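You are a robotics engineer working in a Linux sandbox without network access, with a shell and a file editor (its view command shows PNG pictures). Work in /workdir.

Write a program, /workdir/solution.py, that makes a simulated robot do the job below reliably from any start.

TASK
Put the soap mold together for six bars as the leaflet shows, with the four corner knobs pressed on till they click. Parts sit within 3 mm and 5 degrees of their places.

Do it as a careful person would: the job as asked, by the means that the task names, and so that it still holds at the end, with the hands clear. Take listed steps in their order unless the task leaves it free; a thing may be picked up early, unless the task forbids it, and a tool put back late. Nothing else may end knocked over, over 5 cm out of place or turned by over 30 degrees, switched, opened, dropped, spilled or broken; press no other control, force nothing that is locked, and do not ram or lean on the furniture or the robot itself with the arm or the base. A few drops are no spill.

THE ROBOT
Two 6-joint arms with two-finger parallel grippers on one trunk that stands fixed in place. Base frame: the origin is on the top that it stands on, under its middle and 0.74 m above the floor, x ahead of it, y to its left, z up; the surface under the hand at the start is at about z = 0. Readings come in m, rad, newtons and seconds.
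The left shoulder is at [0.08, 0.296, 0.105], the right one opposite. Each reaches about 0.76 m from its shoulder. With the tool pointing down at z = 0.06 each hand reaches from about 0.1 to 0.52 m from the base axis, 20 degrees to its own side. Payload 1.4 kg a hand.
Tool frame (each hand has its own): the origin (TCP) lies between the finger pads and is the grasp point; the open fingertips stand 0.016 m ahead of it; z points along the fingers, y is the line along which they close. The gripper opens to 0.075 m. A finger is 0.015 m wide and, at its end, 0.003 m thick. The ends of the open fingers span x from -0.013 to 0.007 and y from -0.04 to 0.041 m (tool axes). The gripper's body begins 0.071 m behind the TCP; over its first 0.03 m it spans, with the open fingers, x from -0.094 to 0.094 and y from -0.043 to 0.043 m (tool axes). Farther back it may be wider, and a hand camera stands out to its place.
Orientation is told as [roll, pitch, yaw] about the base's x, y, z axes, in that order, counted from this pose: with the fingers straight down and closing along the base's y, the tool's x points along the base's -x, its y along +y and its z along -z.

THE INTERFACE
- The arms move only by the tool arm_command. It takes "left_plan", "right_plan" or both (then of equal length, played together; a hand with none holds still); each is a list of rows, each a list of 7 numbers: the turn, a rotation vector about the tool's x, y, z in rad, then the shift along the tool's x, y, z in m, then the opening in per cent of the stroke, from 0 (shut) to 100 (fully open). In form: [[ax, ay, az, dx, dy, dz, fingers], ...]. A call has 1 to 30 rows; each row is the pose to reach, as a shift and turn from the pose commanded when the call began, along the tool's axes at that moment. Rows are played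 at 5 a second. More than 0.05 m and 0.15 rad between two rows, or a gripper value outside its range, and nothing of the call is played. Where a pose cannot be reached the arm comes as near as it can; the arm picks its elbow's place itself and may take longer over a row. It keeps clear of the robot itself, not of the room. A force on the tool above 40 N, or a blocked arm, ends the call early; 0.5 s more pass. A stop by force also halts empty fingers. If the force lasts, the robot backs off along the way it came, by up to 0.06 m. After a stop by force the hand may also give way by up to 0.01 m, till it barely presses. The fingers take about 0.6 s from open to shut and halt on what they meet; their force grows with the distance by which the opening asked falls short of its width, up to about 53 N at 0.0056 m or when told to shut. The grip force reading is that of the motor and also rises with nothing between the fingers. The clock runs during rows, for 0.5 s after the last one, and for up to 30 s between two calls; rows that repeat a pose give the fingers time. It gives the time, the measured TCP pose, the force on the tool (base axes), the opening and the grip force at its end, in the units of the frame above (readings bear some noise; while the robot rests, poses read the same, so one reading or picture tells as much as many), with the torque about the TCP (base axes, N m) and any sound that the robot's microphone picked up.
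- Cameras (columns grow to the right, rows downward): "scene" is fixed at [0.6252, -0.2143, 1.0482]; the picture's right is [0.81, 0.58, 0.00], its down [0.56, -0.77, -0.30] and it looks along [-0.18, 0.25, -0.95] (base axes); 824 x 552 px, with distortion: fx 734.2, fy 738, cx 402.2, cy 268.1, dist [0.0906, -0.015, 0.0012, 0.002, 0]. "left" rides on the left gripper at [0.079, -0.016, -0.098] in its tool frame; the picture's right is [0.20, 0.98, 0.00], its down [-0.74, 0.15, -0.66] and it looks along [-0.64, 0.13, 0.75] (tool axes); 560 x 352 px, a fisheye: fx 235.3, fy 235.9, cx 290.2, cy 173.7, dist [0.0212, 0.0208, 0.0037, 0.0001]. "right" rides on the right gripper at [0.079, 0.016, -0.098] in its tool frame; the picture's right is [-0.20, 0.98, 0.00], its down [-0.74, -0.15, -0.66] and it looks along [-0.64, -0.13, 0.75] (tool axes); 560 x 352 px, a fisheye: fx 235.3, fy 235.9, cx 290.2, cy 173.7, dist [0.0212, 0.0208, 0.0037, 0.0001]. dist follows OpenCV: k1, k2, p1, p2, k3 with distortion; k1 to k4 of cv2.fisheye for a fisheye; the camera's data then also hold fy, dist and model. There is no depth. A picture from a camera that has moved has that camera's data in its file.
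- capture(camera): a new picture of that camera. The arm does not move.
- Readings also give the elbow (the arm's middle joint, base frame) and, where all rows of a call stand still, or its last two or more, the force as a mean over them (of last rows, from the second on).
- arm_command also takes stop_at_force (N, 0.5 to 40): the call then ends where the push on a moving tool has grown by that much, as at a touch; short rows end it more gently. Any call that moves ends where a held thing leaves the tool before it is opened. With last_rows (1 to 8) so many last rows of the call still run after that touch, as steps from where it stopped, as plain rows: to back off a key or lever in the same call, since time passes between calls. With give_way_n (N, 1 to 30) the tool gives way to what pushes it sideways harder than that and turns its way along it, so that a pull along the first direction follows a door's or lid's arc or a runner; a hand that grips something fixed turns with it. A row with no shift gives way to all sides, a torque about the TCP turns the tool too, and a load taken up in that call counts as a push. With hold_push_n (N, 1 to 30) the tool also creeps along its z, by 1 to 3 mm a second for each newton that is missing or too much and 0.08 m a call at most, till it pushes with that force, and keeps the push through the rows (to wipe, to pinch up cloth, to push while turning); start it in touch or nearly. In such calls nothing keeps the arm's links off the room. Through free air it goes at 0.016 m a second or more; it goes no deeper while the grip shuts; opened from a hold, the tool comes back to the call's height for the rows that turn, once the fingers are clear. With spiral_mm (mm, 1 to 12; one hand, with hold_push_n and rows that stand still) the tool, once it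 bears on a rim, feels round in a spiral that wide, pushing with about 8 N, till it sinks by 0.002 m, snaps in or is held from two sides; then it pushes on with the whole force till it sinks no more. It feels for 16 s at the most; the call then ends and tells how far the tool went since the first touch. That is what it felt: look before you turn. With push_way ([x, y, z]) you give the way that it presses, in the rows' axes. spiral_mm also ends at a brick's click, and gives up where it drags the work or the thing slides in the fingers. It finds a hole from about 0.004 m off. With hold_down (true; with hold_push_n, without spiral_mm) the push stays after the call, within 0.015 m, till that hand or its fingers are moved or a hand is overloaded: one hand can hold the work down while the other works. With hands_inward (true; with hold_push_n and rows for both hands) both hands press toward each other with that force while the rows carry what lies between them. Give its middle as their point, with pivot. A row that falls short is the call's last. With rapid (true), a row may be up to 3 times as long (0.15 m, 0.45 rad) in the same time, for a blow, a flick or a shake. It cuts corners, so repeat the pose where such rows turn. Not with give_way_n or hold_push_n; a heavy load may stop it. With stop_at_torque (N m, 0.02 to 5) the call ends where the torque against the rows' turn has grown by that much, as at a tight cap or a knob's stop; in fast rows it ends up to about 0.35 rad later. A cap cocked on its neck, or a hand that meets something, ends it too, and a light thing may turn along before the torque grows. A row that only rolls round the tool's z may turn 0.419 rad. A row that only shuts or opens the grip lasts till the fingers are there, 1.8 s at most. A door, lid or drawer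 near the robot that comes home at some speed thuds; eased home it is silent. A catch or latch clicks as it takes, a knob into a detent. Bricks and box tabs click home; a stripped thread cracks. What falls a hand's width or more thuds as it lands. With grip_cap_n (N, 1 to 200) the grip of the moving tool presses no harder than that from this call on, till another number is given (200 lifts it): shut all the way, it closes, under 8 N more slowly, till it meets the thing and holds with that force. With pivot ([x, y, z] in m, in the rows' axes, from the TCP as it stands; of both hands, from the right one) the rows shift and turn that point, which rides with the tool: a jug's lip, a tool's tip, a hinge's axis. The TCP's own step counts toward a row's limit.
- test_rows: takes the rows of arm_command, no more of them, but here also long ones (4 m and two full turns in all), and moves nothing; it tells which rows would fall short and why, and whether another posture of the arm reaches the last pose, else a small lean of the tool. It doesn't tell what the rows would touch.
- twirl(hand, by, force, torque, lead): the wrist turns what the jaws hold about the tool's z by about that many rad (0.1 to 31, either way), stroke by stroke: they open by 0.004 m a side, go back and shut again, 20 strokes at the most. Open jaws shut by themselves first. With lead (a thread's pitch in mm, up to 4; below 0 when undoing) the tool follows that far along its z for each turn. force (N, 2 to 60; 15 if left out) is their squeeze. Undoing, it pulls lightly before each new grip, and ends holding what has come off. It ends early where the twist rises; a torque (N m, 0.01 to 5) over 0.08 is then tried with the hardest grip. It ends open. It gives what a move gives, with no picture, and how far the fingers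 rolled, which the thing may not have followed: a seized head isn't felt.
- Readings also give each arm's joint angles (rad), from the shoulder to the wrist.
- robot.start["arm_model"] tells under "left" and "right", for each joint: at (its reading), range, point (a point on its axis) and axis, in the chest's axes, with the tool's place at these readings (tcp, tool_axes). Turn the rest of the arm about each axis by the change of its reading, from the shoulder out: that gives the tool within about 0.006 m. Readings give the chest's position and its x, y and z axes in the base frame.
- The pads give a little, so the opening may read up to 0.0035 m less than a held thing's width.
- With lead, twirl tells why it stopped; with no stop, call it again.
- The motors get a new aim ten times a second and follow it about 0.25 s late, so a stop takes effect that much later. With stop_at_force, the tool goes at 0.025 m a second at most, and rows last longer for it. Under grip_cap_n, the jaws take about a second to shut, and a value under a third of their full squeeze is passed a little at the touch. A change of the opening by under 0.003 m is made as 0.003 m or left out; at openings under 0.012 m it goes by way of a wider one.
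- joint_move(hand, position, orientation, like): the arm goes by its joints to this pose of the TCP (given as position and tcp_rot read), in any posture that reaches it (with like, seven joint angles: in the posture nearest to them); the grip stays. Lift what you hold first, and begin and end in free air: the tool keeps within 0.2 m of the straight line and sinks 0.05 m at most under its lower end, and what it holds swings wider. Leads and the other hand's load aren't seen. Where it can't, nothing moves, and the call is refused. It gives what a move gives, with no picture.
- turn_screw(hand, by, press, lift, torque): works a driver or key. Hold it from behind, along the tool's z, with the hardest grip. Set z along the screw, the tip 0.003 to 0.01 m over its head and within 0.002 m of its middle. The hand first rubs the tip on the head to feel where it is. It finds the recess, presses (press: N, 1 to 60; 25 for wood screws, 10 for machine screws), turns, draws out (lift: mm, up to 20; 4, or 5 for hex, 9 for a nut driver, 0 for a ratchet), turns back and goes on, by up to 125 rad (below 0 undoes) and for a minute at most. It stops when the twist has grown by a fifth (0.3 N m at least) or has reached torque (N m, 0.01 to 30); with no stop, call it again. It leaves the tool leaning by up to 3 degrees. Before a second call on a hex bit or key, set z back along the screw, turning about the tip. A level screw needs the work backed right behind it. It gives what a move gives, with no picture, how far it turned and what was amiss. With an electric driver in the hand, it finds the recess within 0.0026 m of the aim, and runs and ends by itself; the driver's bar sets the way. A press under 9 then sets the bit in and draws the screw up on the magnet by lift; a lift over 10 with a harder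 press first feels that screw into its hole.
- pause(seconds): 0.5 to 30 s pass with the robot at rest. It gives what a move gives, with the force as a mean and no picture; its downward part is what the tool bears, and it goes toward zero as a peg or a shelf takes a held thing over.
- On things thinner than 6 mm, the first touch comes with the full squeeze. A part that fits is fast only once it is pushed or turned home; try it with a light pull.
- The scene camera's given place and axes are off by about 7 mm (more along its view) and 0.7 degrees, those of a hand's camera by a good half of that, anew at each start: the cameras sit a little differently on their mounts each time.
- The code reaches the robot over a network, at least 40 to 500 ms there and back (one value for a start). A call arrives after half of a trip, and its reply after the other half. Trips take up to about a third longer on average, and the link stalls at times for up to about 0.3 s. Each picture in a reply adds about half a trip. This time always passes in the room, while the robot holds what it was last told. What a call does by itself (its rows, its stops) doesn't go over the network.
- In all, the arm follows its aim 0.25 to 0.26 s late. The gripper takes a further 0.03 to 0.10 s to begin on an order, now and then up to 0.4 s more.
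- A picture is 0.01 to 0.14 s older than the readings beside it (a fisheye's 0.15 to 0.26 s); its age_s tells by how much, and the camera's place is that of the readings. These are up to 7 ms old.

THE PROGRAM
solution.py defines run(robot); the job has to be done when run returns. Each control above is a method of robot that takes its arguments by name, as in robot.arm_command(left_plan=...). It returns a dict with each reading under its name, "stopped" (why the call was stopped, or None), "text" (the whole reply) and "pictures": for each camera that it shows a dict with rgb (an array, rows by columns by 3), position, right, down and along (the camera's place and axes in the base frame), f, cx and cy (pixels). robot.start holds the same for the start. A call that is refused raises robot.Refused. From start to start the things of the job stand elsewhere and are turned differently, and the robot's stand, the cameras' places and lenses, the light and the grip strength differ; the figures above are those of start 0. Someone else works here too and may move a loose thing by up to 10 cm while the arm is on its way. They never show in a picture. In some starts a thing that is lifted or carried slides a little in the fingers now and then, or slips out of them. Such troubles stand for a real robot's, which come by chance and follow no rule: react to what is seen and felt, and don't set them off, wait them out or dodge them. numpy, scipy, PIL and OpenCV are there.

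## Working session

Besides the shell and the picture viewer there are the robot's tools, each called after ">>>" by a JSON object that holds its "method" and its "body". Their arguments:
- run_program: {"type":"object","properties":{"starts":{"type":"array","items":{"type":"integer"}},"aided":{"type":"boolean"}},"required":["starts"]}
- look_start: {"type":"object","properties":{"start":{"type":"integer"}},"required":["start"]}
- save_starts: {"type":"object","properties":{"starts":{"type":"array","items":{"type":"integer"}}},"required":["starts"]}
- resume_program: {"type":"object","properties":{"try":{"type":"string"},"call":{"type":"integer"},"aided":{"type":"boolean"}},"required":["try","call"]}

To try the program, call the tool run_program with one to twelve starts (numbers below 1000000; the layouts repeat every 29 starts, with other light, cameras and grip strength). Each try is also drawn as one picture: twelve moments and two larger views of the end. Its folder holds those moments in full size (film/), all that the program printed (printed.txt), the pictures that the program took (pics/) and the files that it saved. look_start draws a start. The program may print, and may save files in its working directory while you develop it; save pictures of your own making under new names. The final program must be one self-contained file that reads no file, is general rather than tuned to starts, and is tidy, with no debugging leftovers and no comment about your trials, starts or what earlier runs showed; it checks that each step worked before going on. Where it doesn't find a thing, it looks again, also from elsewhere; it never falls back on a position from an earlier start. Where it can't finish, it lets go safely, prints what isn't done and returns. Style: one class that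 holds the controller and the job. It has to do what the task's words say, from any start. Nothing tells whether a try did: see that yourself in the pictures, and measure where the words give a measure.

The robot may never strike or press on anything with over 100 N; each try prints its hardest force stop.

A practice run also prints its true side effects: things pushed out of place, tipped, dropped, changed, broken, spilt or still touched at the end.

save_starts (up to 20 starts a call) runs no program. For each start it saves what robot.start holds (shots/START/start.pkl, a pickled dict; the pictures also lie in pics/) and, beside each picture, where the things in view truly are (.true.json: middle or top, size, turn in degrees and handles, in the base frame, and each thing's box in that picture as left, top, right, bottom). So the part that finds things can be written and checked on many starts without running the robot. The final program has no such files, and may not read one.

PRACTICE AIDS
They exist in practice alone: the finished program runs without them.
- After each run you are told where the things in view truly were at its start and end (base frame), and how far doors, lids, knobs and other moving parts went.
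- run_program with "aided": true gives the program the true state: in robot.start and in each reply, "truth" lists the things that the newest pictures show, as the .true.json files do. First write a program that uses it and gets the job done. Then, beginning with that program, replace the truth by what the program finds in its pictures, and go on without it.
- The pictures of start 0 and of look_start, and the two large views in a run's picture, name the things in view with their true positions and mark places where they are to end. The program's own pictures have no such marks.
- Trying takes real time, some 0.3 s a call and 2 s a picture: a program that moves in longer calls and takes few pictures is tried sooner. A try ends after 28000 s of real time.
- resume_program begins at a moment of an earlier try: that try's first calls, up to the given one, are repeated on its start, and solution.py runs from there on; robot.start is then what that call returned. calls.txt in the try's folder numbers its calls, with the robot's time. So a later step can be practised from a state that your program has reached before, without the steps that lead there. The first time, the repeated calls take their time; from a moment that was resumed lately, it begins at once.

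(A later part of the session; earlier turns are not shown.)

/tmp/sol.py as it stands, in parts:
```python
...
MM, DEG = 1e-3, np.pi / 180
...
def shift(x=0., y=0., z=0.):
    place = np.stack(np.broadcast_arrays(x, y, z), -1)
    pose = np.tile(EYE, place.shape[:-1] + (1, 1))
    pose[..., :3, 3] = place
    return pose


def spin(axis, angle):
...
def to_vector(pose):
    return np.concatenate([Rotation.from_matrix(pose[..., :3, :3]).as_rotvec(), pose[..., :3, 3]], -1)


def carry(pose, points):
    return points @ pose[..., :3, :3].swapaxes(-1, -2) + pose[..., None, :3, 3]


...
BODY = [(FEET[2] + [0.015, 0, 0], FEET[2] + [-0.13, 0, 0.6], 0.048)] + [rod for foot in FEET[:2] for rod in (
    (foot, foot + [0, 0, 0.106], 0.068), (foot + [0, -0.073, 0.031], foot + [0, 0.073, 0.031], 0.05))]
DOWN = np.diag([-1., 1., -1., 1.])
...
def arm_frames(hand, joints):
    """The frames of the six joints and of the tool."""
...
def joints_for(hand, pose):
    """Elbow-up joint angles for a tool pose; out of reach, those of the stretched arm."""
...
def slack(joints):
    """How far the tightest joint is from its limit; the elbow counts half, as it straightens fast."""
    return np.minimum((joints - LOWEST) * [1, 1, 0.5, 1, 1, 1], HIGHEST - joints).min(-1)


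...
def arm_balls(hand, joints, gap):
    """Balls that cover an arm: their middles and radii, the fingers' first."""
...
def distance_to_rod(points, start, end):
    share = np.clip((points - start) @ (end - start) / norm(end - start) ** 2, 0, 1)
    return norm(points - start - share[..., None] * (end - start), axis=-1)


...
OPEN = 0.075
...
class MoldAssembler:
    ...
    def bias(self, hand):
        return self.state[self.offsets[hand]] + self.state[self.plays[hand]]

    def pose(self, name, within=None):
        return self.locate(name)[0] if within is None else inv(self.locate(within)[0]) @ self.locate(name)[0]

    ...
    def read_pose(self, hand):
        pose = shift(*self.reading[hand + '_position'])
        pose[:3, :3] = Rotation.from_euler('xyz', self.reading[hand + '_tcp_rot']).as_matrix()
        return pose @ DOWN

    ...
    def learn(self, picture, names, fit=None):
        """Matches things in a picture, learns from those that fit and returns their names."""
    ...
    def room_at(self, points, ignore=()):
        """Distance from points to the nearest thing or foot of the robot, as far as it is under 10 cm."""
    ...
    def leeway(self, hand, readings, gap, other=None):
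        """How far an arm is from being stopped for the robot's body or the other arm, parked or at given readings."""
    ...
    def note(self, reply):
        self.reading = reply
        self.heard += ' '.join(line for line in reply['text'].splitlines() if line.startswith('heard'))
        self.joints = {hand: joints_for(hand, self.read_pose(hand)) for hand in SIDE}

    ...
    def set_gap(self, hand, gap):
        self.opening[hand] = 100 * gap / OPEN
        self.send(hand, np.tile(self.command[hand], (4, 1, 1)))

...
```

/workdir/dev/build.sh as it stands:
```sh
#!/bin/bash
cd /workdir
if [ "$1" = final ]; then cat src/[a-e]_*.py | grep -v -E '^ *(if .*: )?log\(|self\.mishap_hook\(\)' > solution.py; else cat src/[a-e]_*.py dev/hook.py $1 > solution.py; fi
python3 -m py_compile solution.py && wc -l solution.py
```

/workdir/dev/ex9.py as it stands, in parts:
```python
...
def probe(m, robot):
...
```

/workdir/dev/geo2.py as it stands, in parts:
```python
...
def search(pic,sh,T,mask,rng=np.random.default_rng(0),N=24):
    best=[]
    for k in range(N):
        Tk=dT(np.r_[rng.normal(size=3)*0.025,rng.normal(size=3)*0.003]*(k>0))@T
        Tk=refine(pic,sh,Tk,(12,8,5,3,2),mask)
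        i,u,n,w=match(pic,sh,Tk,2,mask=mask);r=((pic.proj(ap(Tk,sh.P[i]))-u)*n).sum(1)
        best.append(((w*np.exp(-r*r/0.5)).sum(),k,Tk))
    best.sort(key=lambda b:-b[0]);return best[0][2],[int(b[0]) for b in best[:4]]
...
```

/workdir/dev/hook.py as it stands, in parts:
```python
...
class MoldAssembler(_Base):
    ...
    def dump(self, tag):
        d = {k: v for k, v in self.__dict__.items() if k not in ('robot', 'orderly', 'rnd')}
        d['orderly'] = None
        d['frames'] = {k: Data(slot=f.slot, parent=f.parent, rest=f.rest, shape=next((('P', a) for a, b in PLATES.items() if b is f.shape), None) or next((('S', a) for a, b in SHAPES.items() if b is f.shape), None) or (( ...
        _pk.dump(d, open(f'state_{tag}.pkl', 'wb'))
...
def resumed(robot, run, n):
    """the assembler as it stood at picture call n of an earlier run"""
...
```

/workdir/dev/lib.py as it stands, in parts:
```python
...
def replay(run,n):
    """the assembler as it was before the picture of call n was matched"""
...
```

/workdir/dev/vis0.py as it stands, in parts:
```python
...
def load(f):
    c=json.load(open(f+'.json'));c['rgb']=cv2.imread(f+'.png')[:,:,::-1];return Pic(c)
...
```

```bash
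cd /workdir; tail -60 runs/024_start123/log.txt | cut -c1-260; sed -n 385,410p runs/024_start123/calls.txt | cut -c1-200; export OMP_NUM_THREADS=1 OPENBLAS_NUM_THREADS=1; cd dev; python3 k6.py
```

```text
    ~~~~~~~~~~~^^^^^^^^^^^^^^^^^^^^^^^^^^^^^^^^^^^^^^^^^^^^^^^^^^^^^^^^^^    ~~~~~~~~~^^^^^^^^^^^^^^^^^^^^^^^^^^^^^^^^^^^^^^^^^
> withdraw #400 t=815 ['left']
> withdraw #400 t=815 ['right']
   #403 arm_command None ['right hand out of reach, approached as far as the arm can: row 6 (row 6: the arm would meet the other arm; short by 0.006 m and 0.0 rad)']
!! mishap the right arm was stopped: it cannot go there
    ~~~~~~~~~~~^^^^^^^^^^^^^^^^^^^^^^^^^^^^^^^^^^^^^^^^^^^^^^^^^^^^^^^^^^    ~~~~~~~~~^^^^^^^^^^^^^^^^^^^^^^^^^^^^^^^^^^^^^^^^^
> withdraw #405 t=822 ['left']
> withdraw #405 t=822 ['right']
   #407 arm_command None ['right hand out of reach, approached as far as the arm can: row 1 (row 1: the arm would meet the other arm; short by 0.006 m and 0.017 rad)']
!! mishap the right arm was stopped: it cannot go there
    ~~~~~~~~~~~^^^^^^^^^^^^^^^^^^^^^^^^^^^^^^^^^^^^^^^^^^^^^^^^^^^^^^^^^^    ~~~~~~~~~^^^^^^^^^^^^^^^^^^^^^^^^^^^^^^^^^^^^^^^^^
> withdraw #409 t=825 ['left']
> withdraw #409 t=825 ['right']
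   #411 arm_command None ['right hand out of reach, approached as far as the arm can: row 1 (row 1: the arm would meet the other arm; short by 0.007 m and 0.0 rad)']
!! mishap the right arm was stopped: it cannot go there
    ~~~~~~~~~~~^^^^^^^^^^^^^^^^^^^^^^^^^^^^^^^^^^^^^^^^^^^^^^^^^^^^^^^^^^    ~~~~~~~~~^^^^^^^^^^^^^^^^^^^^^^^^^^^^^^^^^^^^^^^^^
> withdraw #413 t=828 ['left']
> withdraw #413 t=828 ['right']
   #415 arm_command None ['right hand out of reach, approached as far as the arm can: row 1 (row 1: the arm would meet the other arm; short by 0.008 m and 0.017 rad)']
!! mishap the right arm was stopped: it cannot go there
    ~~~~~~~~~~~^^^^^^^^^^^^^^^^^^^^^^^^^^^^^^^^^^^^^^^^^^^^^^^^^^^^^^^^^^    ~~~~~~~~~^^^^^^^^^^^^^^^^^^^^^^^^^^^^^^^^^^^^^^^^^
> withdraw #417 t=832 ['left']
> withdraw #417 t=832 ['right']
   #419 arm_command None ['right hand out of reach, approached as far as the arm can: row 1 (row 1: the arm would meet the other arm; short by 0.007 m and 0.017 rad)']
!! mishap the right arm was stopped: it cannot go there
    ~~~~~~~~~~~^^^^^^^^^^^^^^^^^^^^^^^^^^^^^^^^^^^^^^^^^^^^^^^^^^^^^^^^^^    ~~~~~~~~~^^^^^^^^^^^^^^^^^^^^^^^^^^^^^^^^^^^^^^^^^
Traceback (most recent call last):
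  File "solution.py", line 2111, in run
    self.withdraw(hand)
    ~~~~~~~~~~~~~^^^^^^
  File "solution.py", line 2212, in g
    r = f(self, *a, **k)
  File "solution.py", line 2089, in withdraw
    self.glide(hand, self.ranked(list(zip(merits, ways[:, -1])))[0][1])
    ~~~~~~~~~~^^^^^^^^^^^^^^^^^^^^^^^^^^^^^^^^^^^^^^^^^^^^^^^^^^^^^^^^^
  File "solution.py", line 1341, in glide
    self.follow(hand, self.aim(hand, goal[None]) + self.trim[hand], step)
    ~~~~~~~~~~~^^^^^^^^^^^^^^^^^^^^^^^^^^^^^^^^^^^^^^^^^^^^^^^^^^^^^^^^^^
  File "solution.py", line 1314, in follow
    self.send(hand, np.array(rows + rows[-1:] * rest))
    ~~~~~~~~~^^^^^^^^^^^^^^^^^^^^^^^^^^^^^^^^^^^^^^^^^
  File "solution.py", line 1289, in send
    raise RuntimeError(f"the {hand} arm was stopped: {stopped or 'it cannot go there'}")
RuntimeError: the right arm was stopped: it cannot go there

During handling of the above exception, another exception occurred:

Traceback (most recent call last):
  File "solution.py", line 2224, in run
    m.run()
    ~~~~~^^
  File "solution.py", line 2120, in run
    self.mishap_hook()
    ~~~~~~~~~~~~~~~~^^
  File "solution.py", line 2200, in mishap_hook
    if self.mishaps > MAX_MISHAPS: raise KeyError('too many mishaps')
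                                   ^^^^^^^^^^^^^^^^^^^^^^^^^^^^^^^^^^
KeyError: 'too many mishaps'

rss 320 calls 424 clock 834.9 cpu 103.843171943
385 786.9 s capture
386 793.0 s arm_command
387 793.3 s capture
388 802.1 s arm_command
389 802.3 s capture
390 806.0 s arm_command
391 806.2 s capture
392 808.1 s arm_command
393 808.4 s capture
394 810.5 s arm_command
395 810.8 s capture
396 813.0 s arm_command
397 814.5 s arm_command
398 815.4 s arm_command
399 815.7 s capture
400 816.2 s capture
401 817.6 s arm_command
402 820.2 s arm_command
403 822.2 s arm_command
404 822.5 s capture
405 823.0 s capture
406 824.3 s arm_command
407 825.3 s arm_command
408 825.6 s capture
409 826.1 s capture
410 827.4 s arm_command
left 820 214 8
   8.4 2.8 0.08 lift 0.006 z [-0.68 -0.23 -0.7 ] y [ 0.26  0.81 -0.52]
   5.1 7.7 0.08 lift 0.006 z [-0.65 -0.15 -0.75] y [ 0.38  0.78 -0.49]
   5.0 4.7 0.09 lift 0.003 z [-0.65 -0.15 -0.75] y [ 0.38  0.78 -0.49]
   5.0 1.7 0.11 lift 0.0 z [-0.65 -0.15 -0.75] y [ 0.38  0.78 -0.49]
   2.0 2.5 0.12 lift 0.0 z [-0.6  -0.07 -0.79] y [ 0.5   0.74 -0.45]
   1.9 8.5 0.09 lift 0.006 z [-0.6  -0.07 -0.79] y [ 0.5   0.74 -0.45]
   1.9 5.5 0.1 lift 0.003 z [-0.6  -0.07 -0.79] y [ 0.5   0.74 -0.45]
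   8.2 0.1 0.09 lift 0.003 z [-0.68 -0.23 -0.7 ] y [ 0.26  0.81 -0.52]
3
right 193 71 15
   8.7 5.7 0.2 lift 0.0 z [-0.54  0.4  -0.74] y [-0.79 -0.54  0.28]
   8.4 8.7 0.19 lift 0.003 z [-0.54  0.4  -0.74] y [-0.79 -0.54  0.28]
   8.1 11.7 0.18 lift 0.006 z [-0.54  0.4  -0.74] y [-0.79 -0.54  0.28]
   7.2 4.8 0.35 lift 0.0 z [-0.44  0.46 -0.77] y [-0.86 -0.46  0.22]
   6.9 7.8 0.34 lift 0.003 z [-0.44  0.46 -0.77] y [-0.86 -0.46  0.22]
   6.5 10.8 0.33 lift 0.006 z [-0.44  0.46 -0.77] y [-0.86 -0.46  0.22]
   5.0 9.6 0.43 lift 0.006 z [-0.33  0.51 -0.79] y [-0.92 -0.36  0.15]
   4.9 6.7 0.43 lift 0.003 z [-0.33  0.51 -0.79] y [-0.92 -0.36  0.15]
9
```

```bash
cd /workdir; grep -n -A25 "t=78[0-9]" runs/024_start123/log.txt | cut -c1-260 | head -50; ls runs/024_start123/ | tail -30; cat dev/ex10.py; ls dev
```

```text
334:  #385 t=786 right camera: knob_2=0.92/136 base=0.77/155 long_wall_0=0.83/108 long_divider_2=0.85/109 short_wall_0=0.81/36 short_wall_1=0.71/49 cross_divider_2=0.81/101 cross_divider_3=0.81/115
335-   end knob 2 [ 0.2 -0.3 -0.   0.1  0.2 -0.3]
336:> survey #385 t=786 []
337-  #387 t=793 scene: base=0.82/290 long_wall_0=0.95/93 long_wall_1=0.88/97 long_divider_2=0.94/112 short_wall_0=0.89/44 short_wall_1=0.86/47 cross_divider_2=0.89/73 cross_divider_3=0.92/73
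338-  #387 t=793 scene: long_board=0.84/365
339-  #387 t=793 scene: short_board=0.83/429
340-  #387 t=793 scene: leaflet=0.96/177
341-   at base [ 0.477 -0.175] 119 | long board [0.789 0.101] -0 | short board [0.225 0.089] -0 knobs 1
342-> fit_knob #387 t=793 []
343-> inspect #387 t=793 ['knob 0']
344-  #389 t=802 right camera: short_board=0.73/221
345-     rests 0/8:2 88/15:7 88/15:-2 88/15:1 88/15:7 88/15:9 88/15:4 32/15:20
346-  #389 t=802 right camera: knob_0=0.73/116
347-   knob plan knob 0 0 None [0.13  0.218 0.015] [-0.088  0.558  0.825]
348-  #391 t=806 right camera: knob_0=0.62/87 short_board=0.60/304
349-> reach_for #391 t=806 ['right', 'knob 0', 0.046, 0.05]
350-  #393 t=808 right camera: knob_0=0.63/85 short_board=0.62/314
351-  #395 t=810 right camera: knob_0=0.66/90
352-   #398 arm_command None ["right hand out of reach, approached as far as the arm can: row 1 (row 1: the arm would meet the robot's body; short by 0.004 m and 0.0 rad)"]
353-!! mishap the right arm was stopped: it cannot go there
354-    ~~~~~~~~~~~^^^^^^^^^^^^^^^^^^^^^^^^^^^^^^^^^^^^^^^^^^^^^^^^^^^^^^^^^^    ~~~~~~~~~^^^^^^^^^^^^^^^^^^^^^^^^^^^^^^^^^^^^^^^^^
355-> withdraw #400 t=815 ['left']
356-> withdraw #400 t=815 ['right']
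357-   #403 arm_command None ['right hand out of reach, approached as far as the arm can: row 6 (row 6: the arm would meet the other arm; short by 0.006 m and 0.0 rad)']
358-!! mishap the right arm was stopped: it cannot go there
359-    ~~~~~~~~~~~^^^^^^^^^^^^^^^^^^^^^^^^^^^^^^^^^^^^^^^^^^^^^^^^^^^^^^^^^^    ~~~~~~~~~^^^^^^^^^^^^^^^^^^^^^^^^^^^^^^^^^^^^^^^^^
360-> withdraw #405 t=822 ['left']
361-> withdraw #405 t=822 ['right']
state_288.pkl
state_290.pkl
state_298.pkl
state_300.pkl
state_302.pkl
state_304.pkl
state_312.pkl
state_315.pkl
state_326.pkl
state_328.pkl
state_330.pkl
state_332.pkl
state_334.pkl
state_341.pkl
state_344.pkl
state_356.pkl
state_358.pkl
state_360.pkl
state_362.pkl
state_364.pkl
state_370.pkl
state_373.pkl
state_385.pkl
state_387.pkl
state_389.pkl
state_391.pkl
state_393.pkl
state_395.pkl
trace.txt
truth.txt
class Dropping(MoldAssembler):
    """opens the fingers by force at some moment of a carry"""
    countdown, phase, rnd = None, None, None
    def arm_drop(self):
        self.want = self.rnd.choice(['rise', 'travel', 'down'], p=[0.08, 0.57, 0.35])
        self.share = self.rnd.random()
        self.countdown = None
        self.armed = True
    armed = False
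    def send(self, hand, poses, **options):
        held = [p for p in self.on(hand) if p[:-2] in self.kinds] if self.armed else []
        if held and self.countdown is None and self.phase == self.want:
            self.countdown = int(self.share * {'rise': 8, 'travel': len(poses), 'down': 16}[self.want])
        if held and self.countdown is not None:
            if self.countdown < len(poses):
                k = self.countdown
                part = poses[max(k - 27, 0):k + 3]
                if k > 27: MoldAssembler.send(self, hand, poses[:k - 27])
                opening = np.where(np.arange(len(part)) >= min(k, 27), self.gap(hand) / OPEN * 100 + 14, 0).clip(0, 100)
                rows = np.c_[to_vector(inv(self.command[hand]) @ part), opening]
                rows = np.r_[rows, rows[-1:].repeat(min(3, 30 - len(rows)), 0)]
                self.note(self.robot.arm_command(**{hand + '_plan': rows.tolist()}))
                self.command[hand] = part[-1]
                self.armed = False
                self.robot.pause(seconds=1)
                MoldAssembler.send(self, hand, np.tile(self.command[hand], (4, 1, 1)))
                self.command[hand] = self.read_pose(hand); self.adrift.add(hand)
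                log('** dropped', held, self.want, round(self.share, 2), self.pose(held[0])[:3, 3], 'gap', self.gap(hand))
                self.dropped = held[0]
                raise RuntimeError('the held thing left the tool (forced)')
            self.countdown -= len(poses)
        return MoldAssembler.send(self, hand, poses, **options)
    kinds = list(PLATES)
def _phase(name, phase):
    f = getattr(MoldAssembler, name)
    def g(self, *a, **k):
        old, self.phase = self.phase, phase if self.busy else None
        try: return f(self, *a, **k)
        finally: self.phase = old
    setattr(Dropping, name, g)
Dropping.busy = False
for _n, _p in (('rise', 'rise'), ('travel', 'travel'), ('line_up', 'down'), ('lower', 'down')): _phase(_n, _p)
MAX_MISHAPS = 12
def _fit_plate(self, hand, part, grip, gap):
    self.busy = True
    if self.drops < 3 and self.frames[part].parent and self.rnd.random() < 0.5:
        self.arm_drop(); self.drops += 1
        self.want = 'travel'
    try: return MoldAssembler.fit_plate(self, hand, part, grip, gap)
    finally: self.busy = self.armed = False
Dropping.fit_plate = _fit_plate
def _fit_knob(self): raise KeyError('plates done')
Dropping.fit_knob = _fit_knob
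def run(robot):
    m = Dropping(robot)
    m.rnd, m.drops = np.random.default_rng(int(robot.start['pictures']['scene']['rgb'].sum()) % 100000), 0
    try:
        m.run()
    except Exception:
        log(_tb.format_exc())
        print(_tb.format_exc().split('\n')[-2])
    log('clock', m.reading['clock'], 'cpu', _time.process_time())
build.sh
cal1.py
d1.py
d2.py
d3.py
d4.py
d5.py
d6.py
d7.py
drop.py
ed.py
ex1.py
ex10.py
ex2.py
ex3.py
ex4.py
ex5.py
ex6.py
ex7.py
ex8.py
ex9.py
exk.py
exlib.py
geo1.py
geo2.py
geo3.py
geo4.py
geo5.py
hook.py
k1.py
k2.py
k3.py
k4.py
k5.py
k6.py
kin.py
leaf.png
lib.py
m.png
m0.png
m1.png
m12.png
m16.png
m2.png
m4.png
m8.png
med_left.png
med_right.png
mont.py
p1.py
p2.py
p3.py
p4.py
p5.py
p6.py
p7.py
plposes.pkl
poses.pkl
r1.py
r10.py
r11.py
r12.py
r2.py
r3.py
r4.py
r5.py
r6.py
r7.py
r8.py
r9.py
s1.py
sumry.sh
t1.py
t10.py
t11.py
t2.py
t3.py
t4.py
t5.py
t6.py
t7.py
t8.py
t9.py
truth_table.txt
vis0.py
x.py
```

```bash
cd /workdir; tail -22 runs/024_start123/trace.txt | cut -c1-200; ls runs/024_start123/m*; cd dev; python3 - <<'EOF'
import cv2,numpy as np
d='/workdir/runs/024_start123/'
a=cv2.imread(d+'o395.jpg');b=cv2.imread(d+'m400_right.jpg');c=cv2.imread(d+'m399_scene.jpg')
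c=cv2.resize(c,(1120,750))
cv2.imwrite('/tmp/v.jpg',np.vstack([np.hstack([a,b]),np.hstack([c,np.zeros_like(c)])])[:,:,:])
EOF
```

```text
382 783.0 right [0.4688, -0.0807, 0.087] [0.028, -0.377, 0.433] [-2.3, -1.3, -2.1] 0.0273
383 784.7 right [0.4691, -0.0803, 0.0883] [0.028, -0.378, 0.433] [-2.1, -0.8, -0.9] 0.0463
384 786.5 right [0.4698, -0.0812, 0.1373] [0.028, -0.381, 0.433] [-4.6, -2.0, -1.5] 0.0463
386 793.0 right [0.2563, -0.2991, 0.3594] [0.0, -0.939, 0.002] [-0.1, 1.3, 0.3] 0.0463
388 802.1 right [0.1448, 0.1909, 0.0682] [0.105, -0.572, 2.234] [-0.6, -1.9, -0.7] 0.0463
390 806.0 right [0.1394, 0.1891, 0.0659] [0.264, -0.574, 1.753] [1.5, 3.5, -0.3] 0.0463
392 808.1 right [0.1425, 0.1889, 0.067] [0.264, -0.574, 1.747] [-0.8, -0.7, -1.0] 0.0463
394 810.5 right [0.14, 0.1935, 0.0558] [0.258, -0.588, 1.745] [0.1, -0.3, 0.9] 0.0463
396 813.0 right [0.1344, 0.1977, 0.0344] [0.258, -0.585, 1.735] [0.1, 0.5, 1.9] 0.0463
397 814.5 right [0.1344, 0.1983, 0.0323] [0.257, -0.583, 1.735] [1.0, -1.7, 2.9] 0.0463
398 815.4 right [0.1344, 0.1983, 0.0322] [0.257, -0.583, 1.735] [1.5, -0.7, 2.1] 0.0463
401 817.6 right [0.1343, 0.1983, 0.0321] [0.257, -0.583, 1.737] [2.5, -0.9, 1.6] 0.0463
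402 820.2 right [0.1448, 0.2294, 0.0715] [0.267, -0.569, 1.733] [-2.0, -3.4, -1.0] 0.0463
403 822.2 right [0.1397, 0.2119, 0.1297] [0.274, -0.555, 1.735] [2.5, 6.5, 2.1] 0.0463
406 824.3 right [0.14, 0.2119, 0.1293] [0.276, -0.555, 1.735] [1.0, 0.8, -0.2] 0.0463
407 825.3 right [0.1399, 0.2119, 0.1293] [0.276, -0.555, 1.735] [0.6, 0.8, -0.5] 0.0463
410 827.4 right [0.1399, 0.2119, 0.1293] [0.276, -0.555, 1.735] [-0.1, 0.4, 0.1] 0.0463
411 828.5 right [0.1399, 0.2119, 0.1293] [0.276, -0.555, 1.735] [-0.9, 1.3, 0.7] 0.0463
414 830.7 right [0.1388, 0.2103, 0.131] [0.277, -0.55, 1.733] [-0.7, -1.6, -1.2] 0.0463
415 831.7 right [0.1388, 0.2103, 0.131] [0.277, -0.55, 1.733] [-0.1, -1.1, -0.3] 0.0463
418 833.9 right [0.1387, 0.2103, 0.131] [0.277, -0.55, 1.733] [-0.3, -1.4, -0.9] 0.0463
419 834.9 right [0.1387, 0.2103, 0.1311] [0.277, -0.55, 1.733] [-0.7, -1.4, -0.4] 0.0463
runs/024_start123/m399_scene.jpg
runs/024_start123/m400_right.jpg
runs/024_start123/m404_scene.jpg
runs/024_start123/m405_right.jpg
runs/024_start123/m408_scene.jpg
runs/024_start123/m409_right.jpg
runs/024_start123/m412_scene.jpg
runs/024_start123/m413_right.jpg
runs/024_start123/m416_scene.jpg
runs/024_start123/m417_right.jpg
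runs/024_start123/m420_scene.jpg
runs/024_start123/m421_right.jpg
```

View /tmp/v.jpg

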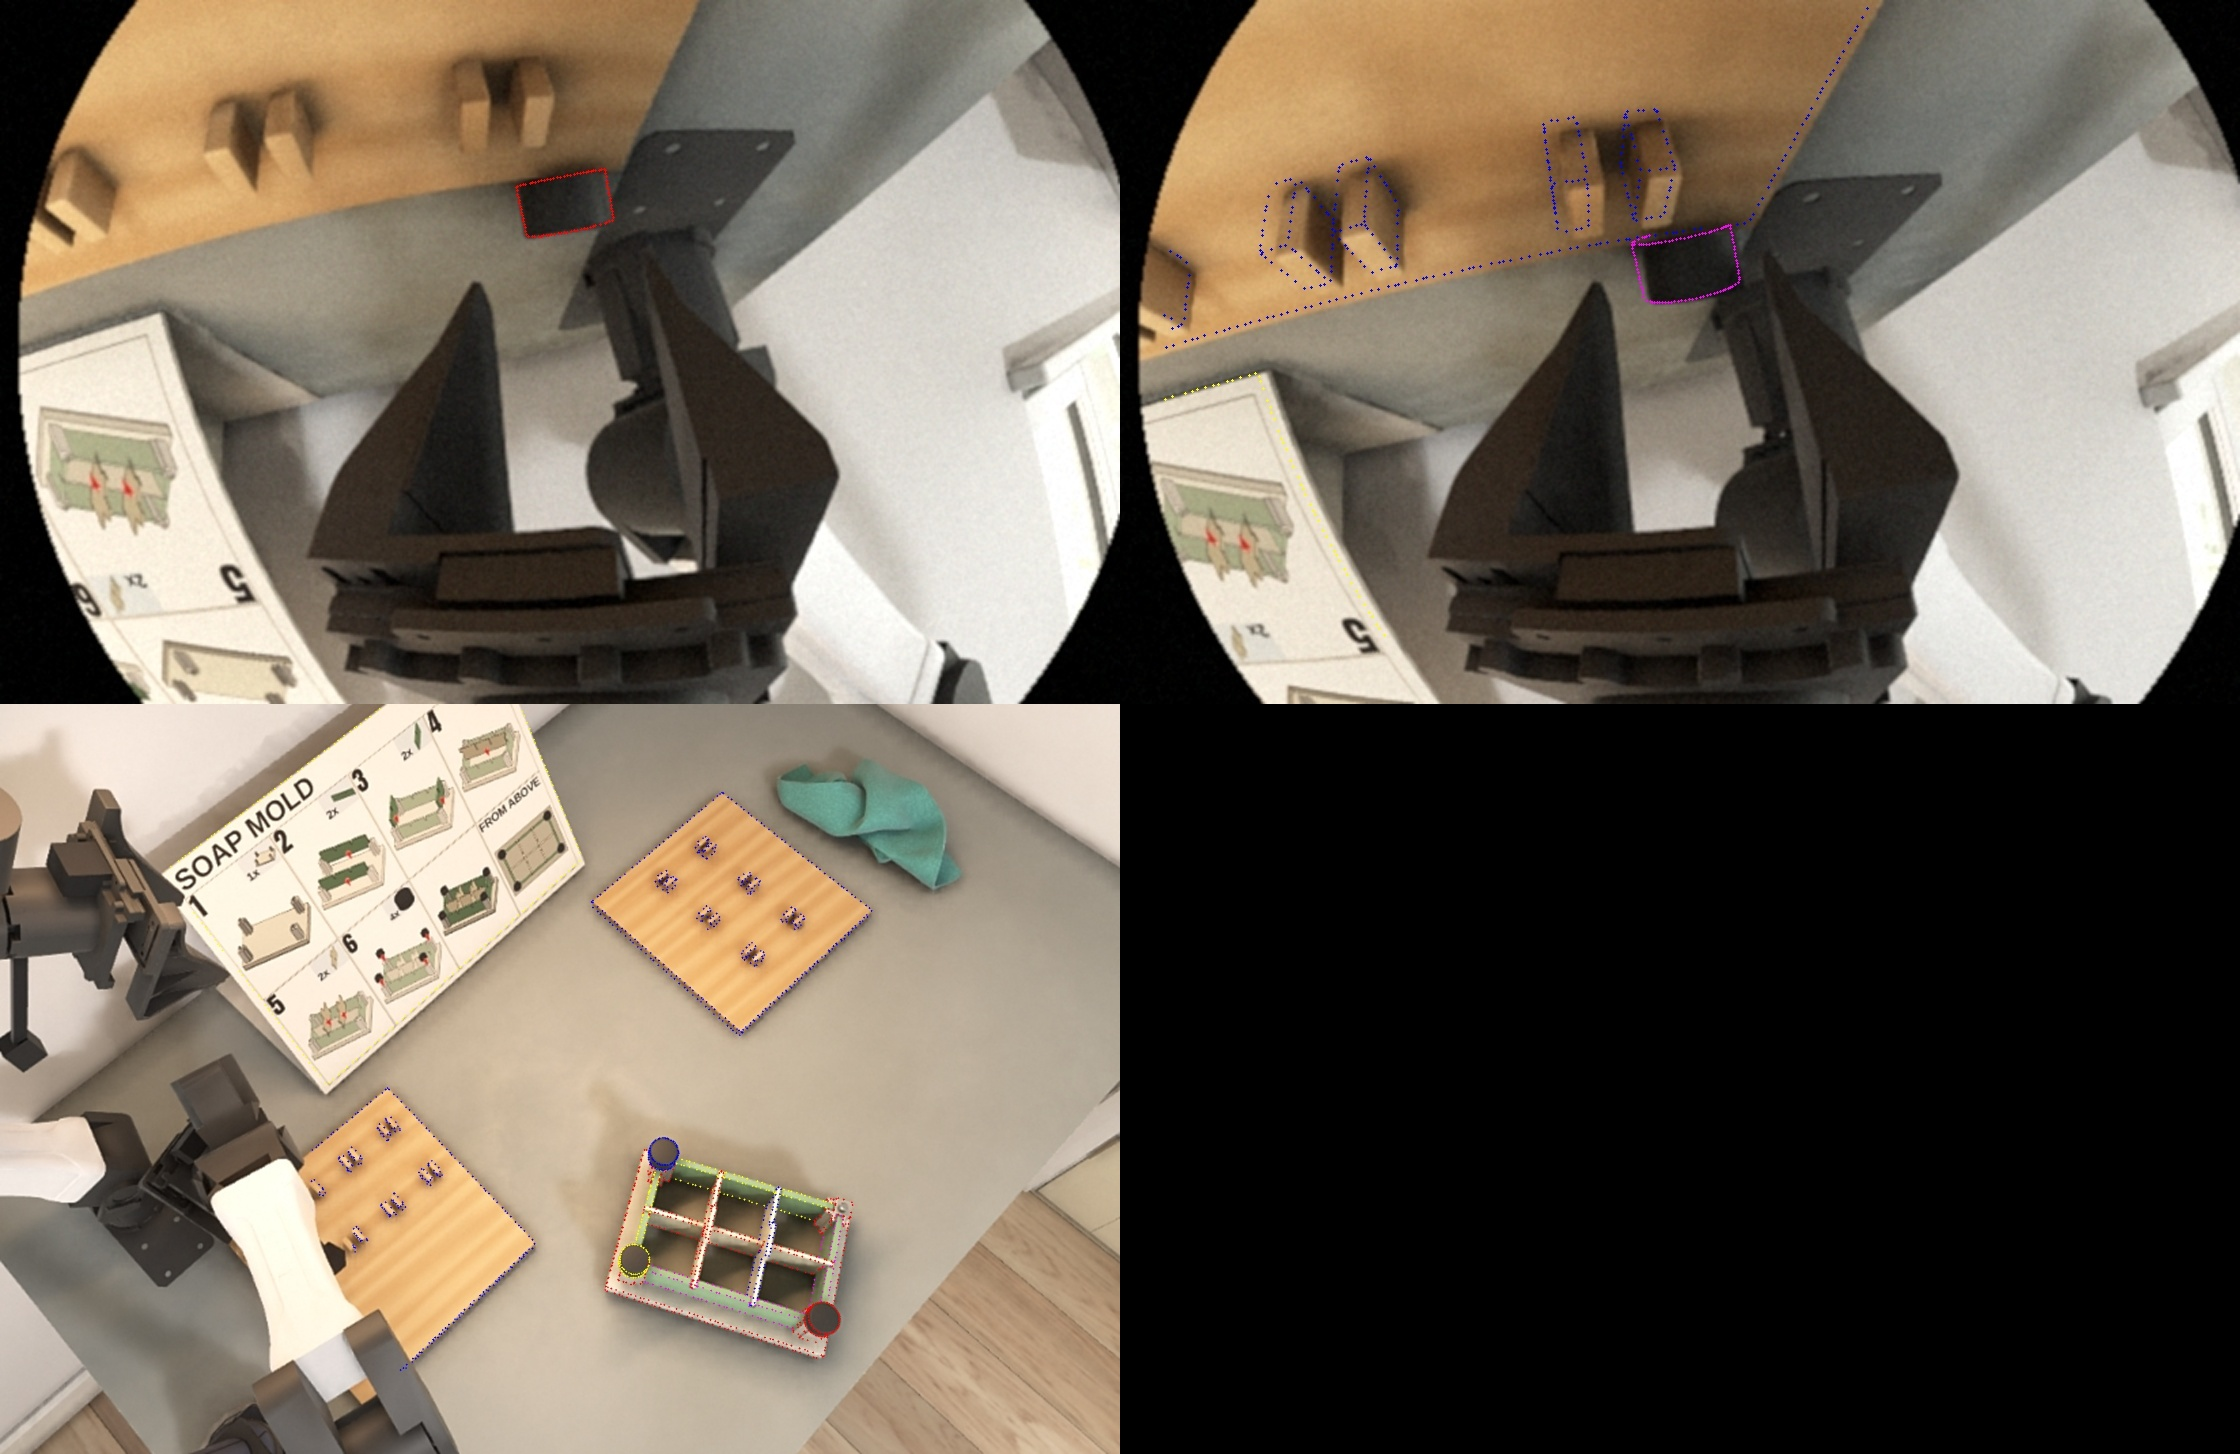

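```bash
cd /workdir/dev; export OMP_NUM_THREADS=1 OPENBLAS_NUM_THREADS=1; cat > k7.py <<'EOF'
from lib import *
m,pic,names=replay('024_start123',395); m.widths={}
m.learn(pic,names)
print('knob',m.pose('knob 0')[:3,3],m.pose('knob 0')[:3,2], 'bias',m.bias('right')/DEG, 'trim', m.trim)
for p,r in (([0.14, 0.1935, 0.0558],[0.258, -0.588, 1.745]),([0.1344, 0.1977, 0.0344],[0.258, -0.585, 1.735]),([0.1344, 0.1983, 0.0322],[0.257, -0.583, 1.735])):
    m.reading=dict(m.reading);m.reading['right_position']=p;m.reading['right_tcp_rot']=r
    m.joints['right']=joints_for('right',m.read_pose('right'))
    T=m.pose('right');print('tool',T[:3,3],'knob in tool',m.pose('knob 0','right')[:3,3]*1e3)
    mid,rad=arm_balls('right',m.joints['right']+m.bias('right'),0.046)
    print(' tips',mid[[0,9]]*1e3)
    print(' room',((m.room_at(mid,['knob 0'])-rad)*1e3).round(0)[:25])
    print(' lee',m.leeway('right',m.joints['right'],0.046))
    mid,rad=arm_balls('right',m.joints['right'],0.046)
    for s,e,r in BODY: d=distance_to_rod(mid,s,e)-r-rad; print('   ',d.argmin(),d.min().round(4))
EOF
python3 k7.py; grep -n "^39[0-9]" ../runs/024_start123/calls.txt | head -3; ls ../runs/024_start123/ | grep -v -E "pkl|jpg"
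```

```text
knob [0.129 0.218 0.015] [-0.085  0.553  0.829] bias [ 0.633  0.344 -0.196 -3.319  0.826 -3.105] trim {'left': array([0., 0., 0., 0., 0., 0.]), 'right': array([ 0.002,  0.006,  0.006, -0.008,  0.003,  0.005])}
tool [0.143 0.208 0.056] knob in tool [13.717  3.278 42.023]
 tips [[161.314 221.424  42.64 ]
 [117.09  203.991  49.301]]
 room [ 30.  40.  35.  52.  43.  65.  49.  81.  58.  35.  45.  40.  55.  44.  57.  51.  64.  64.  94.  83.  79.  86.  46.  77. 105.]
 lee 0.013949303154549012
    27 0.1085
    19 0.0412
    9 0.0139
    31 0.0327
    31 0.087
tool [0.137 0.212 0.035] knob in tool [ 5.406  2.397 21.149]
 tips [[155.591 225.328  21.28 ]
 [111.198 208.361  28.015]]
 room [15. 22. 16. 33. 22. 46. 31. 62. 42. 13. 24. 20. 36. 29. 45. 36. 49. 46. 76. 63. 60. 65. 23. 56. 98.]
 lee 0.004093713788571079
    27 0.1037
    19 0.0263
    9 0.0041
    31 0.0331
    31 0.0854
tool [0.137 0.213 0.033] knob in tool [ 4.517  2.919 19.087]
 tips [[155.599 225.892  19.064]
 [111.187 208.966  25.781]]
 room [15. 21. 14. 31. 20. 44. 29. 60. 40. 11. 22. 18. 34. 26. 44. 35. 47. 45. 74. 61. 58. 62. 21. 54. 96.]
 lee 0.00389488645947993
    27 0.103
    19 0.0249
    9 0.0039
    31 0.0331
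    31 0.0851
390:390 806.0 s arm_command
391:391 806.2 s capture
392:392 808.1 s arm_command
calls.txt
film
film.png
log.txt
pics
printed.txt
solution.py
trace.txt
truth.txt
```

```bash
cd /workdir; cat > dev/ex11.py <<'EOF'
def run(robot):
    import re
    m = resumed(robot, '024_start123', 389)
    m.note(robot.start) if 'text' in robot.start else None
    rng = np.random.default_rng(1); out = []
    hand = 'right'
    for gap in (0.046, 0.037):
        n = 0
        while n < 700:
            p = rng.uniform((0.06, 0.12, 0.005), (0.28, 0.36, 0.22), (400, 3))
            p[:200, 2] = rng.uniform(0.0, 0.05, 200)
            tools = shift(*p.T) @ spin(Z, rng.uniform(0, 6.3, 400)) @ spin(Y, rng.uniform(0, 0.85, 400)) @ spin(Z, rng.uniform(0, 6.3, 400)) @ DOWN
            j = joints_for(hand, tools)
            lee = m.leeway(hand, j, gap)
            ok = (slack(j) > 0.1) & (lee > -0.012) & (lee < 0.035) & (abs(j[:, 5] - m.joints[hand][5]) < 1.5)
            for t in tools[ok][:20]:
                rows = [list(to_vector(inv(m.command[hand]) @ q)) + [100 * gap / OPEN] for q in (shift(0.05, -0.07, 0.05) @ t, t)]
                try: txt = robot.test_rows(right_plan=rows)['text']
                except robot.Refused as e: txt = 'REF ' + str(e)
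                out.append((gap, t, txt)); n += 1
    _pk.dump((out, m.joints), open('probe.pkl', 'wb'))
    for o in out[:12]: print(o[2][:200])
EOF
dev/build.sh dev/ex11.py
```

```text
2271 solution.py
```

>>> {"method": "resume_program", "body": {"try": "024_start123", "call": 389}}

```text
start 123: the program ran to its end; ended at 1220 s after 1402 calls; force stops 0; side effects: none; picture: runs/025_start123/film.png
truly, at the start (base frame, m): soap mold base middle [0.503, 0.014, 0.042], turned -4.0 degrees; long mold wall middle [0.78, 0.034, 0.035], turned 1.0 degrees; short mold wall middle [0.144, 0.133, 0.035], turned 89.0 degrees; cross divider middle [0.248, 0.131, 0.045], turned 89.0 degrees; long mold wall middle [0.779, 0.104, 0.035], turned 1.0 degrees; short mold wall middle [0.196, 0.132, 0.035], turned 89.0 degrees; cross divider middle [0.3, 0.129, 0.045], turned 89.0 degrees; long divider middle [0.779, 0.174, 0.035], turned 1.0 degrees; corner knob middle [0.105, 0.07, 0.019], turned 153.0 degrees; corner knob middle [0.217, 0.028, 0.019], turned -48.0 degrees; corner knob middle [0.121, 0.22, 0.014], turned 178.0 degrees; corner knob middle [0.35, 0.002, 0.009], turned 22.0 degrees; soap mold leaflet middle [0.487, 0.348, 0.133], turned 1.0 degrees; parts board middle [0.215, 0.086, 0.012], turned -1.0 degrees; parts board middle [0.78, 0.099, 0.012], turned 1.0 degrees
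truly, at the end (base frame, m): soap mold base middle [0.462, -0.181, 0.042], turned -62.0 degrees; long mold wall middle [0.511, -0.153, 0.047], turned -62.0 degrees; short mold wall middle [0.419, -0.101, 0.047], turned 28.0 degrees; cross divider middle [0.448, -0.155, 0.057], turned 28.0 degrees; long mold wall middle [0.412, -0.206, 0.047], turned -62.0 degrees; short mold wall middle [0.504, -0.261, 0.047], turned 28.0 degrees; cross divider middle [0.476, -0.205, 0.057], turned 28.0 degrees; long divider middle [0.462, -0.18, 0.047], turned -62.0 degrees; corner knob middle [0.469, -0.075, 0.081], turned 102.0 degrees; corner knob middle [0.455, -0.286, 0.081], turned -120.0 degrees; corner knob middle [0.121, 0.22, 0.014], turned 178.0 degrees; corner knob middle [0.37, -0.127, 0.081], turned 17.0 degrees; parts board middle [0.215, 0.086, 0.012], turned -1.0 degrees; soap mold leaflet middle [0.487, 0.348, 0.133], turned 1.0 degrees
every row is in reach
every row is in reach
every row is in reach
every row is in reach
right hand would fall short: row 2 (row 2: the arm would meet the robot's body; short by 0.011 m and 0.0 rad; no clear posture reaches the last pose from here)
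every row is in reach
right hand would fall short: row 2 (row 2: the arm would meet the robot's body; short by 0.009 m and 0.0 rad; no clear posture reaches the last pose from here; it does with the tool turned by [0.209, 
every row is in reach
every row is in reach
every row is in reach
every row is in reach
every row is in reach
```

```bash
cd /workdir/dev; export OMP_NUM_THREADS=1 OPENBLAS_NUM_THREADS=1; cat > k8.py <<'EOF'
from lib import *
import re,collections
m,pic,names=replay('024_start123',389); m.widths={}
out,J=pickle.load(open('/workdir/runs/025_start123/probe.pkl','rb'))
rows=[]
for gap,t,txt in out:
    why='ok' if txt.startswith('every') else 'row1' if 'row 1' in txt.split('(')[0] else 'body' if 'body' in txt else 'other' if 'other arm' in txt else txt[:80]
    s=re.search(r'short by ([0-9.]+)',txt); 
    rows.append((gap,t,why,float(s.group(1)) if s else 0))
print(collections.Counter(r[2] for r in rows))
T=np.array([r[1] for r in rows]);gap=np.array([r[0] for r in rows]);why=np.array([r[2] for r in rows]);sh=np.array([r[3] for r in rows])
j=joints_for('right',T)
pickle.dump((T,gap,why,sh,J),open('/tmp/probe.pkl','wb'))
for g in (0.046,0.037):
  lee=m.leeway('right',j,0.046)
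  print('gap',g)
  for lo in np.arange(-16,36,4):
    s=(lee*1e3>=lo)&(lee*1e3<lo+4)&(gap==g)
    print(lo,[(k,int((why[s]==k).sum()), round(sh[s&(why==k)].mean()*1e3) if (why[s]==k).any() else 0) for k in ('ok','body','other','row1')])
EOF
python3 k8.py
```

```text
Counter({'ok': 1052, 'body': 193, 'other': 129, 'row1': 28})
gap 0.046
-16 [('ok', 0, 0), ('body', 0, 0), ('other', 0, 0), ('row1', 0, 0)]
-12 [('ok', 12, 0), ('body', 29, 17), ('other', 19, 16), ('row1', 2, 98)]
-8 [('ok', 20, 0), ('body', 32, 12), ('other', 17, 10), ('row1', 1, 23)]
-4 [('ok', 33, 0), ('body', 18, 8), ('other', 5, 12), ('row1', 1, 5)]
0 [('ok', 39, 0), ('body', 10, 5), ('other', 3, 13), ('row1', 0, 0)]
4 [('ok', 57, 0), ('body', 4, 24), ('other', 4, 12), ('row1', 1, 127)]
8 [('ok', 67, 0), ('body', 0, 0), ('other', 3, 15), ('row1', 2, 36)]
12 [('ok', 50, 0), ('body', 0, 0), ('other', 2, 44), ('row1', 2, 6)]
16 [('ok', 54, 0), ('body', 0, 0), ('other', 2, 37), ('row1', 1, 3)]
20 [('ok', 42, 0), ('body', 0, 0), ('other', 6, 41), ('row1', 1, 117)]
24 [('ok', 63, 0), ('body', 0, 0), ('other', 0, 0), ('row1', 1, 48)]
28 [('ok', 42, 0), ('body', 0, 0), ('other', 3, 60), ('row1', 1, 7)]
32 [('ok', 49, 0), ('body', 0, 0), ('other', 2, 34), ('row1', 2, 18)]
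gap 0.037
-16 [('ok', 0, 0), ('body', 14, 14), ('other', 1, 21), ('row1', 1, 106)]
-12 [('ok', 14, 0), ('body', 30, 20), ('other', 17, 14), ('row1', 0, 0)]
-8 [('ok', 17, 0), ('body', 26, 12), ('other', 10, 11), ('row1', 0, 0)]
-4 [('ok', 27, 0), ('body', 21, 7), ('other', 10, 11), ('row1', 0, 0)]
0 [('ok', 50, 0), ('body', 7, 7), ('other', 7, 9), ('row1', 1, 3)]
4 [('ok', 59, 0), ('body', 1, 5), ('other', 4, 11), ('row1', 0, 0)]
8 [('ok', 62, 0), ('body', 1, 8), ('other', 2, 12), ('row1', 0, 0)]
12 [('ok', 46, 0), ('body', 0, 0), ('other', 2, 44), ('row1', 2, 6)]
16 [('ok', 51, 0), ('body', 0, 0), ('other', 2, 46), ('row1', 2, 13)]
20 [('ok', 51, 0), ('body', 0, 0), ('other', 2, 53), ('row1', 5, 31)]
24 [('ok', 55, 0), ('body', 0, 0), ('other', 1, 40), ('row1', 1, 4)]
28 [('ok', 65, 0), ('body', 0, 0), ('other', 4, 52), ('row1', 1, 4)]
32 [('ok', 27, 0), ('body', 0, 0), ('other', 1, 47), ('row1', 0, 0)]
```

```bash
cd /workdir; cat > dev/ex11.py <<'EOF'
def run(robot):
    import re
    m = resumed(robot, '024_start123', 389)
    old = _pk.load(open('/workdir/runs/025_start123/probe.pkl', 'rb'))[0]
    old = [o for o in old if "robot's body" in o[2] and 'row 1' not in o[2]][:40]
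    res = []
    for gap in (0.046, 0.03, 0.075, 0.0):
        m.set_gap('right', gap); r = []
        for _, t, txt in old:
            rows = [list(to_vector(inv(m.command['right']) @ q)) + [100 * gap / OPEN] for q in (shift(0.05, -0.07, 0.05) @ t, t)]
            txt = robot.test_rows(right_plan=rows)['text']
            s = re.search(r'short by ([0-9.]+)', txt); r.append(round(1e3 * float(s.group(1))) if s else 0)
        print(gap, r)
EOF
dev/build.sh dev/ex11.py
```

```text
2262 solution.py
```

>>> {"method": "resume_program", "body": {"try": "024_start123", "call": 389}}

```text
start 123: the program ran to its end; ended at 858 s after 164 calls; force stops 0; side effects: none; picture: runs/026_start123/film.png
truly, at the start (base frame, m): soap mold base middle [0.503, 0.014, 0.042], turned -4.0 degrees; long mold wall middle [0.78, 0.034, 0.035], turned 1.0 degrees; short mold wall middle [0.144, 0.133, 0.035], turned 89.0 degrees; cross divider middle [0.248, 0.131, 0.045], turned 89.0 degrees; long mold wall middle [0.779, 0.104, 0.035], turned 1.0 degrees; short mold wall middle [0.196, 0.132, 0.035], turned 89.0 degrees; cross divider middle [0.3, 0.129, 0.045], turned 89.0 degrees; long divider middle [0.779, 0.174, 0.035], turned 1.0 degrees; corner knob middle [0.105, 0.07, 0.019], turned 153.0 degrees; corner knob middle [0.217, 0.028, 0.019], turned -48.0 degrees; corner knob middle [0.121, 0.22, 0.014], turned 178.0 degrees; corner knob middle [0.35, 0.002, 0.009], turned 22.0 degrees; soap mold leaflet middle [0.487, 0.348, 0.133], turned 1.0 degrees; parts board middle [0.215, 0.086, 0.012], turned -1.0 degrees; parts board middle [0.78, 0.099, 0.012], turned 1.0 degrees
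truly, at the end (base frame, m): soap mold base middle [0.462, -0.181, 0.042], turned -62.0 degrees; long mold wall middle [0.511, -0.153, 0.047], turned -62.0 degrees; short mold wall middle [0.419, -0.101, 0.047], turned 28.0 degrees; cross divider middle [0.448, -0.155, 0.057], turned 28.0 degrees; long mold wall middle [0.412, -0.206, 0.047], turned -62.0 degrees; short mold wall middle [0.504, -0.261, 0.047], turned 28.0 degrees; cross divider middle [0.476, -0.205, 0.057], turned 28.0 degrees; long divider middle [0.462, -0.18, 0.047], turned -62.0 degrees; corner knob middle [0.469, -0.075, 0.081], turned 102.0 degrees; corner knob middle [0.455, -0.286, 0.081], turned -120.0 degrees; corner knob middle [0.121, 0.22, 0.014], turned 178.0 degrees; corner knob middle [0.37, -0.127, 0.081], turned 17.0 degrees; parts board middle [0.215, 0.086, 0.012], turned -1.0 degrees; soap mold leaflet middle [0.487, 0.348, 0.133], turned 1.0 degrees
0.046 [11, 9, 54, 6, 9, 9, 8, 14, 17, 11, 3, 36, 16, 18, 9, 11, 19, 3, 3, 12, 8, 5, 6, 17, 19, 19, 8, 3, 14, 6, 23, 9, 12, 3, 77, 9, 6, 9, 9, 11]
0.03 [6, 6, 54, 0, 0, 9, 5, 14, 15, 8, 0, 36, 17, 18, 3, 11, 14, 0, 6, 12, 0, 0, 5, 17, 17, 11, 8, 0, 5, 5, 18, 5, 9, 0, 77, 8, 0, 0, 9, 9]
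0.075 [14, 16, 54, 14, 22, 0, 9, 6, 14, 19, 5, 36, 10, 18, 17, 11, 25, 15, 0, 9, 19, 14, 6, 11, 19, 25, 0, 11, 30, 6, 26, 14, 12, 8, 77, 17, 22, 20, 0, 11]
0.0 [0, 0, 54, 0, 0, 5, 0, 11, 11, 11, 0, 36, 16, 11, 0, 11, 0, 0, 12, 11, 0, 0, 0, 19, 13, 0, 6, 0, 6, 3, 11, 0, 0, 0, 77, 5, 0, 0, 9, 3]
```

```bash
cd /workdir/dev; export OMP_NUM_THREADS=1 OPENBLAS_NUM_THREADS=1; cat > k9.py <<'EOF'
from lib import *
from scipy.optimize import minimize
m,pic,names=replay('024_start123',389); m.widths={}
T,gap,why,sh,J=pickle.load(open('/tmp/probe.pkl','rb'))
k=why!='row1';T,why,sh=T[k],why[k],sh[k]
j=joints_for('right',T);lee=m.leeway('right',j,0.046)
print(m.homes['left'],J['left'])
mid,rad=arm_balls('right',j,0.046)
F=arm_frames('left',J['left'])
for i in np.flatnonzero((why=='other')&(lee>0.003))[:20]: print(T[i,:3,3],T[i,:3,2].round(2),(lee[i]*1e3).round(),sh[i])
bad=why!='ok'
def score(l): 
    return 'miss>3:%d miss>0:%d false<0:%d false<-5:%d'%((bad&(l>0.003)).sum(),(bad&(l>0)).sum(),(~bad&(l<0)).sum(),(~bad&(l<-0.005)).sum())
print(score(lee))
for z in (0,0.03,0.065):
  for r in (0.06,0.07,0.075,0.08,0.085,0.09):
    c=carry(F[1],np.array([[0,0,z]]))[0]
    l2=(norm(mid-c,axis=-1)-rad-r).min(-1)
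    print(z,r,score(np.minimum(lee,l2)))
EOF
python3 k9.py
```

```text
[-0.208 -0.55   1.4    1.35   0.     0.   ] [-0.216 -0.548  1.4    1.348 -0.006 -0.006]
[0.212 0.25  0.174] [-0.14  0.6  -0.79] 22.0 0.058
[0.249 0.226 0.128] [-0.01  0.56 -0.83] 22.0 0.032
[0.257 0.198 0.196] [ 0.12  0.64 -0.76] 5.0 0.003
[0.19  0.224 0.026] [-0.06  0.35 -0.93] 4.0 0.005
[0.203 0.245 0.156] [-0.12  0.6  -0.79] 29.0 0.062
[0.213 0.253 0.181] [-0.29  0.57 -0.77] 23.0 0.048
[0.215 0.221 0.128] [ 0.67  0.31 -0.67] 20.0 0.027
[0.192 0.253 0.017] [-0.21  0.42 -0.88] 6.0 0.008
[0.255 0.274 0.081] [ 0.14  0.59 -0.79] 32.0 0.076
[0.25  0.16  0.172] [ 0.12  0.34 -0.93] 35.0 0.021
[0.172 0.215 0.152] [ 0.05  0.52 -0.85] 33.0 0.047
[0.187 0.261 0.183] [-0.07  0.66 -0.75] 13.0 0.071
[0.248 0.195 0.177] [ 0.52  0.47 -0.71] 23.0 0.04
[0.182 0.268 0.007] [-0.24  0.64 -0.73] 9.0 0.008
[0.231 0.222 0.169] [-0.16  0.59 -0.79] 19.0 0.032
[0.236 0.129 0.015] [ 0.69 -0.17 -0.71] 7.0 0.034
[0.211 0.178 0.099] [ 0.12  0.26 -0.96] 20.0 0.041
[0.247 0.228 0.158] [ 0.14  0.59 -0.8 ] 16.0 0.018
[0.245 0.176 0.03 ] [ 0.61  0.05 -0.79] 8.0 0.011
[0.216 0.122 0.026] [ 0.53 -0.25 -0.81] 3.0 0.019
miss>3:52 miss>0:73 false<0:123 false<-5:51
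0 0.06 miss>3:46 miss>0:64 false<0:174 false<-5:82
0 0.07 miss>3:37 miss>0:47 false<0:287 false<-5:181
0 0.075 miss>3:32 miss>0:42 false<0:360 false<-5:245
0 0.08 miss>3:30 miss>0:37 false<0:460 false<-5:321
0 0.085 miss>3:28 miss>0:33 false<0:537 false<-5:425
0 0.09 miss>3:26 miss>0:29 false<0:609 false<-5:504
0.03 0.06 miss>3:52 miss>0:72 false<0:128 false<-5:55
0.03 0.07 miss>3:45 miss>0:63 false<0:184 false<-5:91
0.03 0.075 miss>3:38 miss>0:51 false<0:246 false<-5:141
0.03 0.08 miss>3:35 miss>0:47 false<0:309 false<-5:207
0.03 0.085 miss>3:33 miss>0:40 false<0:382 false<-5:270
0.03 0.09 miss>3:27 miss>0:36 false<0:475 false<-5:346
0.065 0.06 miss>3:52 miss>0:73 false<0:124 false<-5:52
0.065 0.07 miss>3:52 miss>0:72 false<0:130 false<-5:62
0.065 0.075 miss>3:51 miss>0:71 false<0:143 false<-5:67
0.065 0.08 miss>3:48 miss>0:66 false<0:166 false<-5:84
0.065 0.085 miss>3:45 miss>0:61 false<0:203 false<-5:109
0.065 0.09 miss>3:37 miss>0:56 false<0:261 false<-5:153
```

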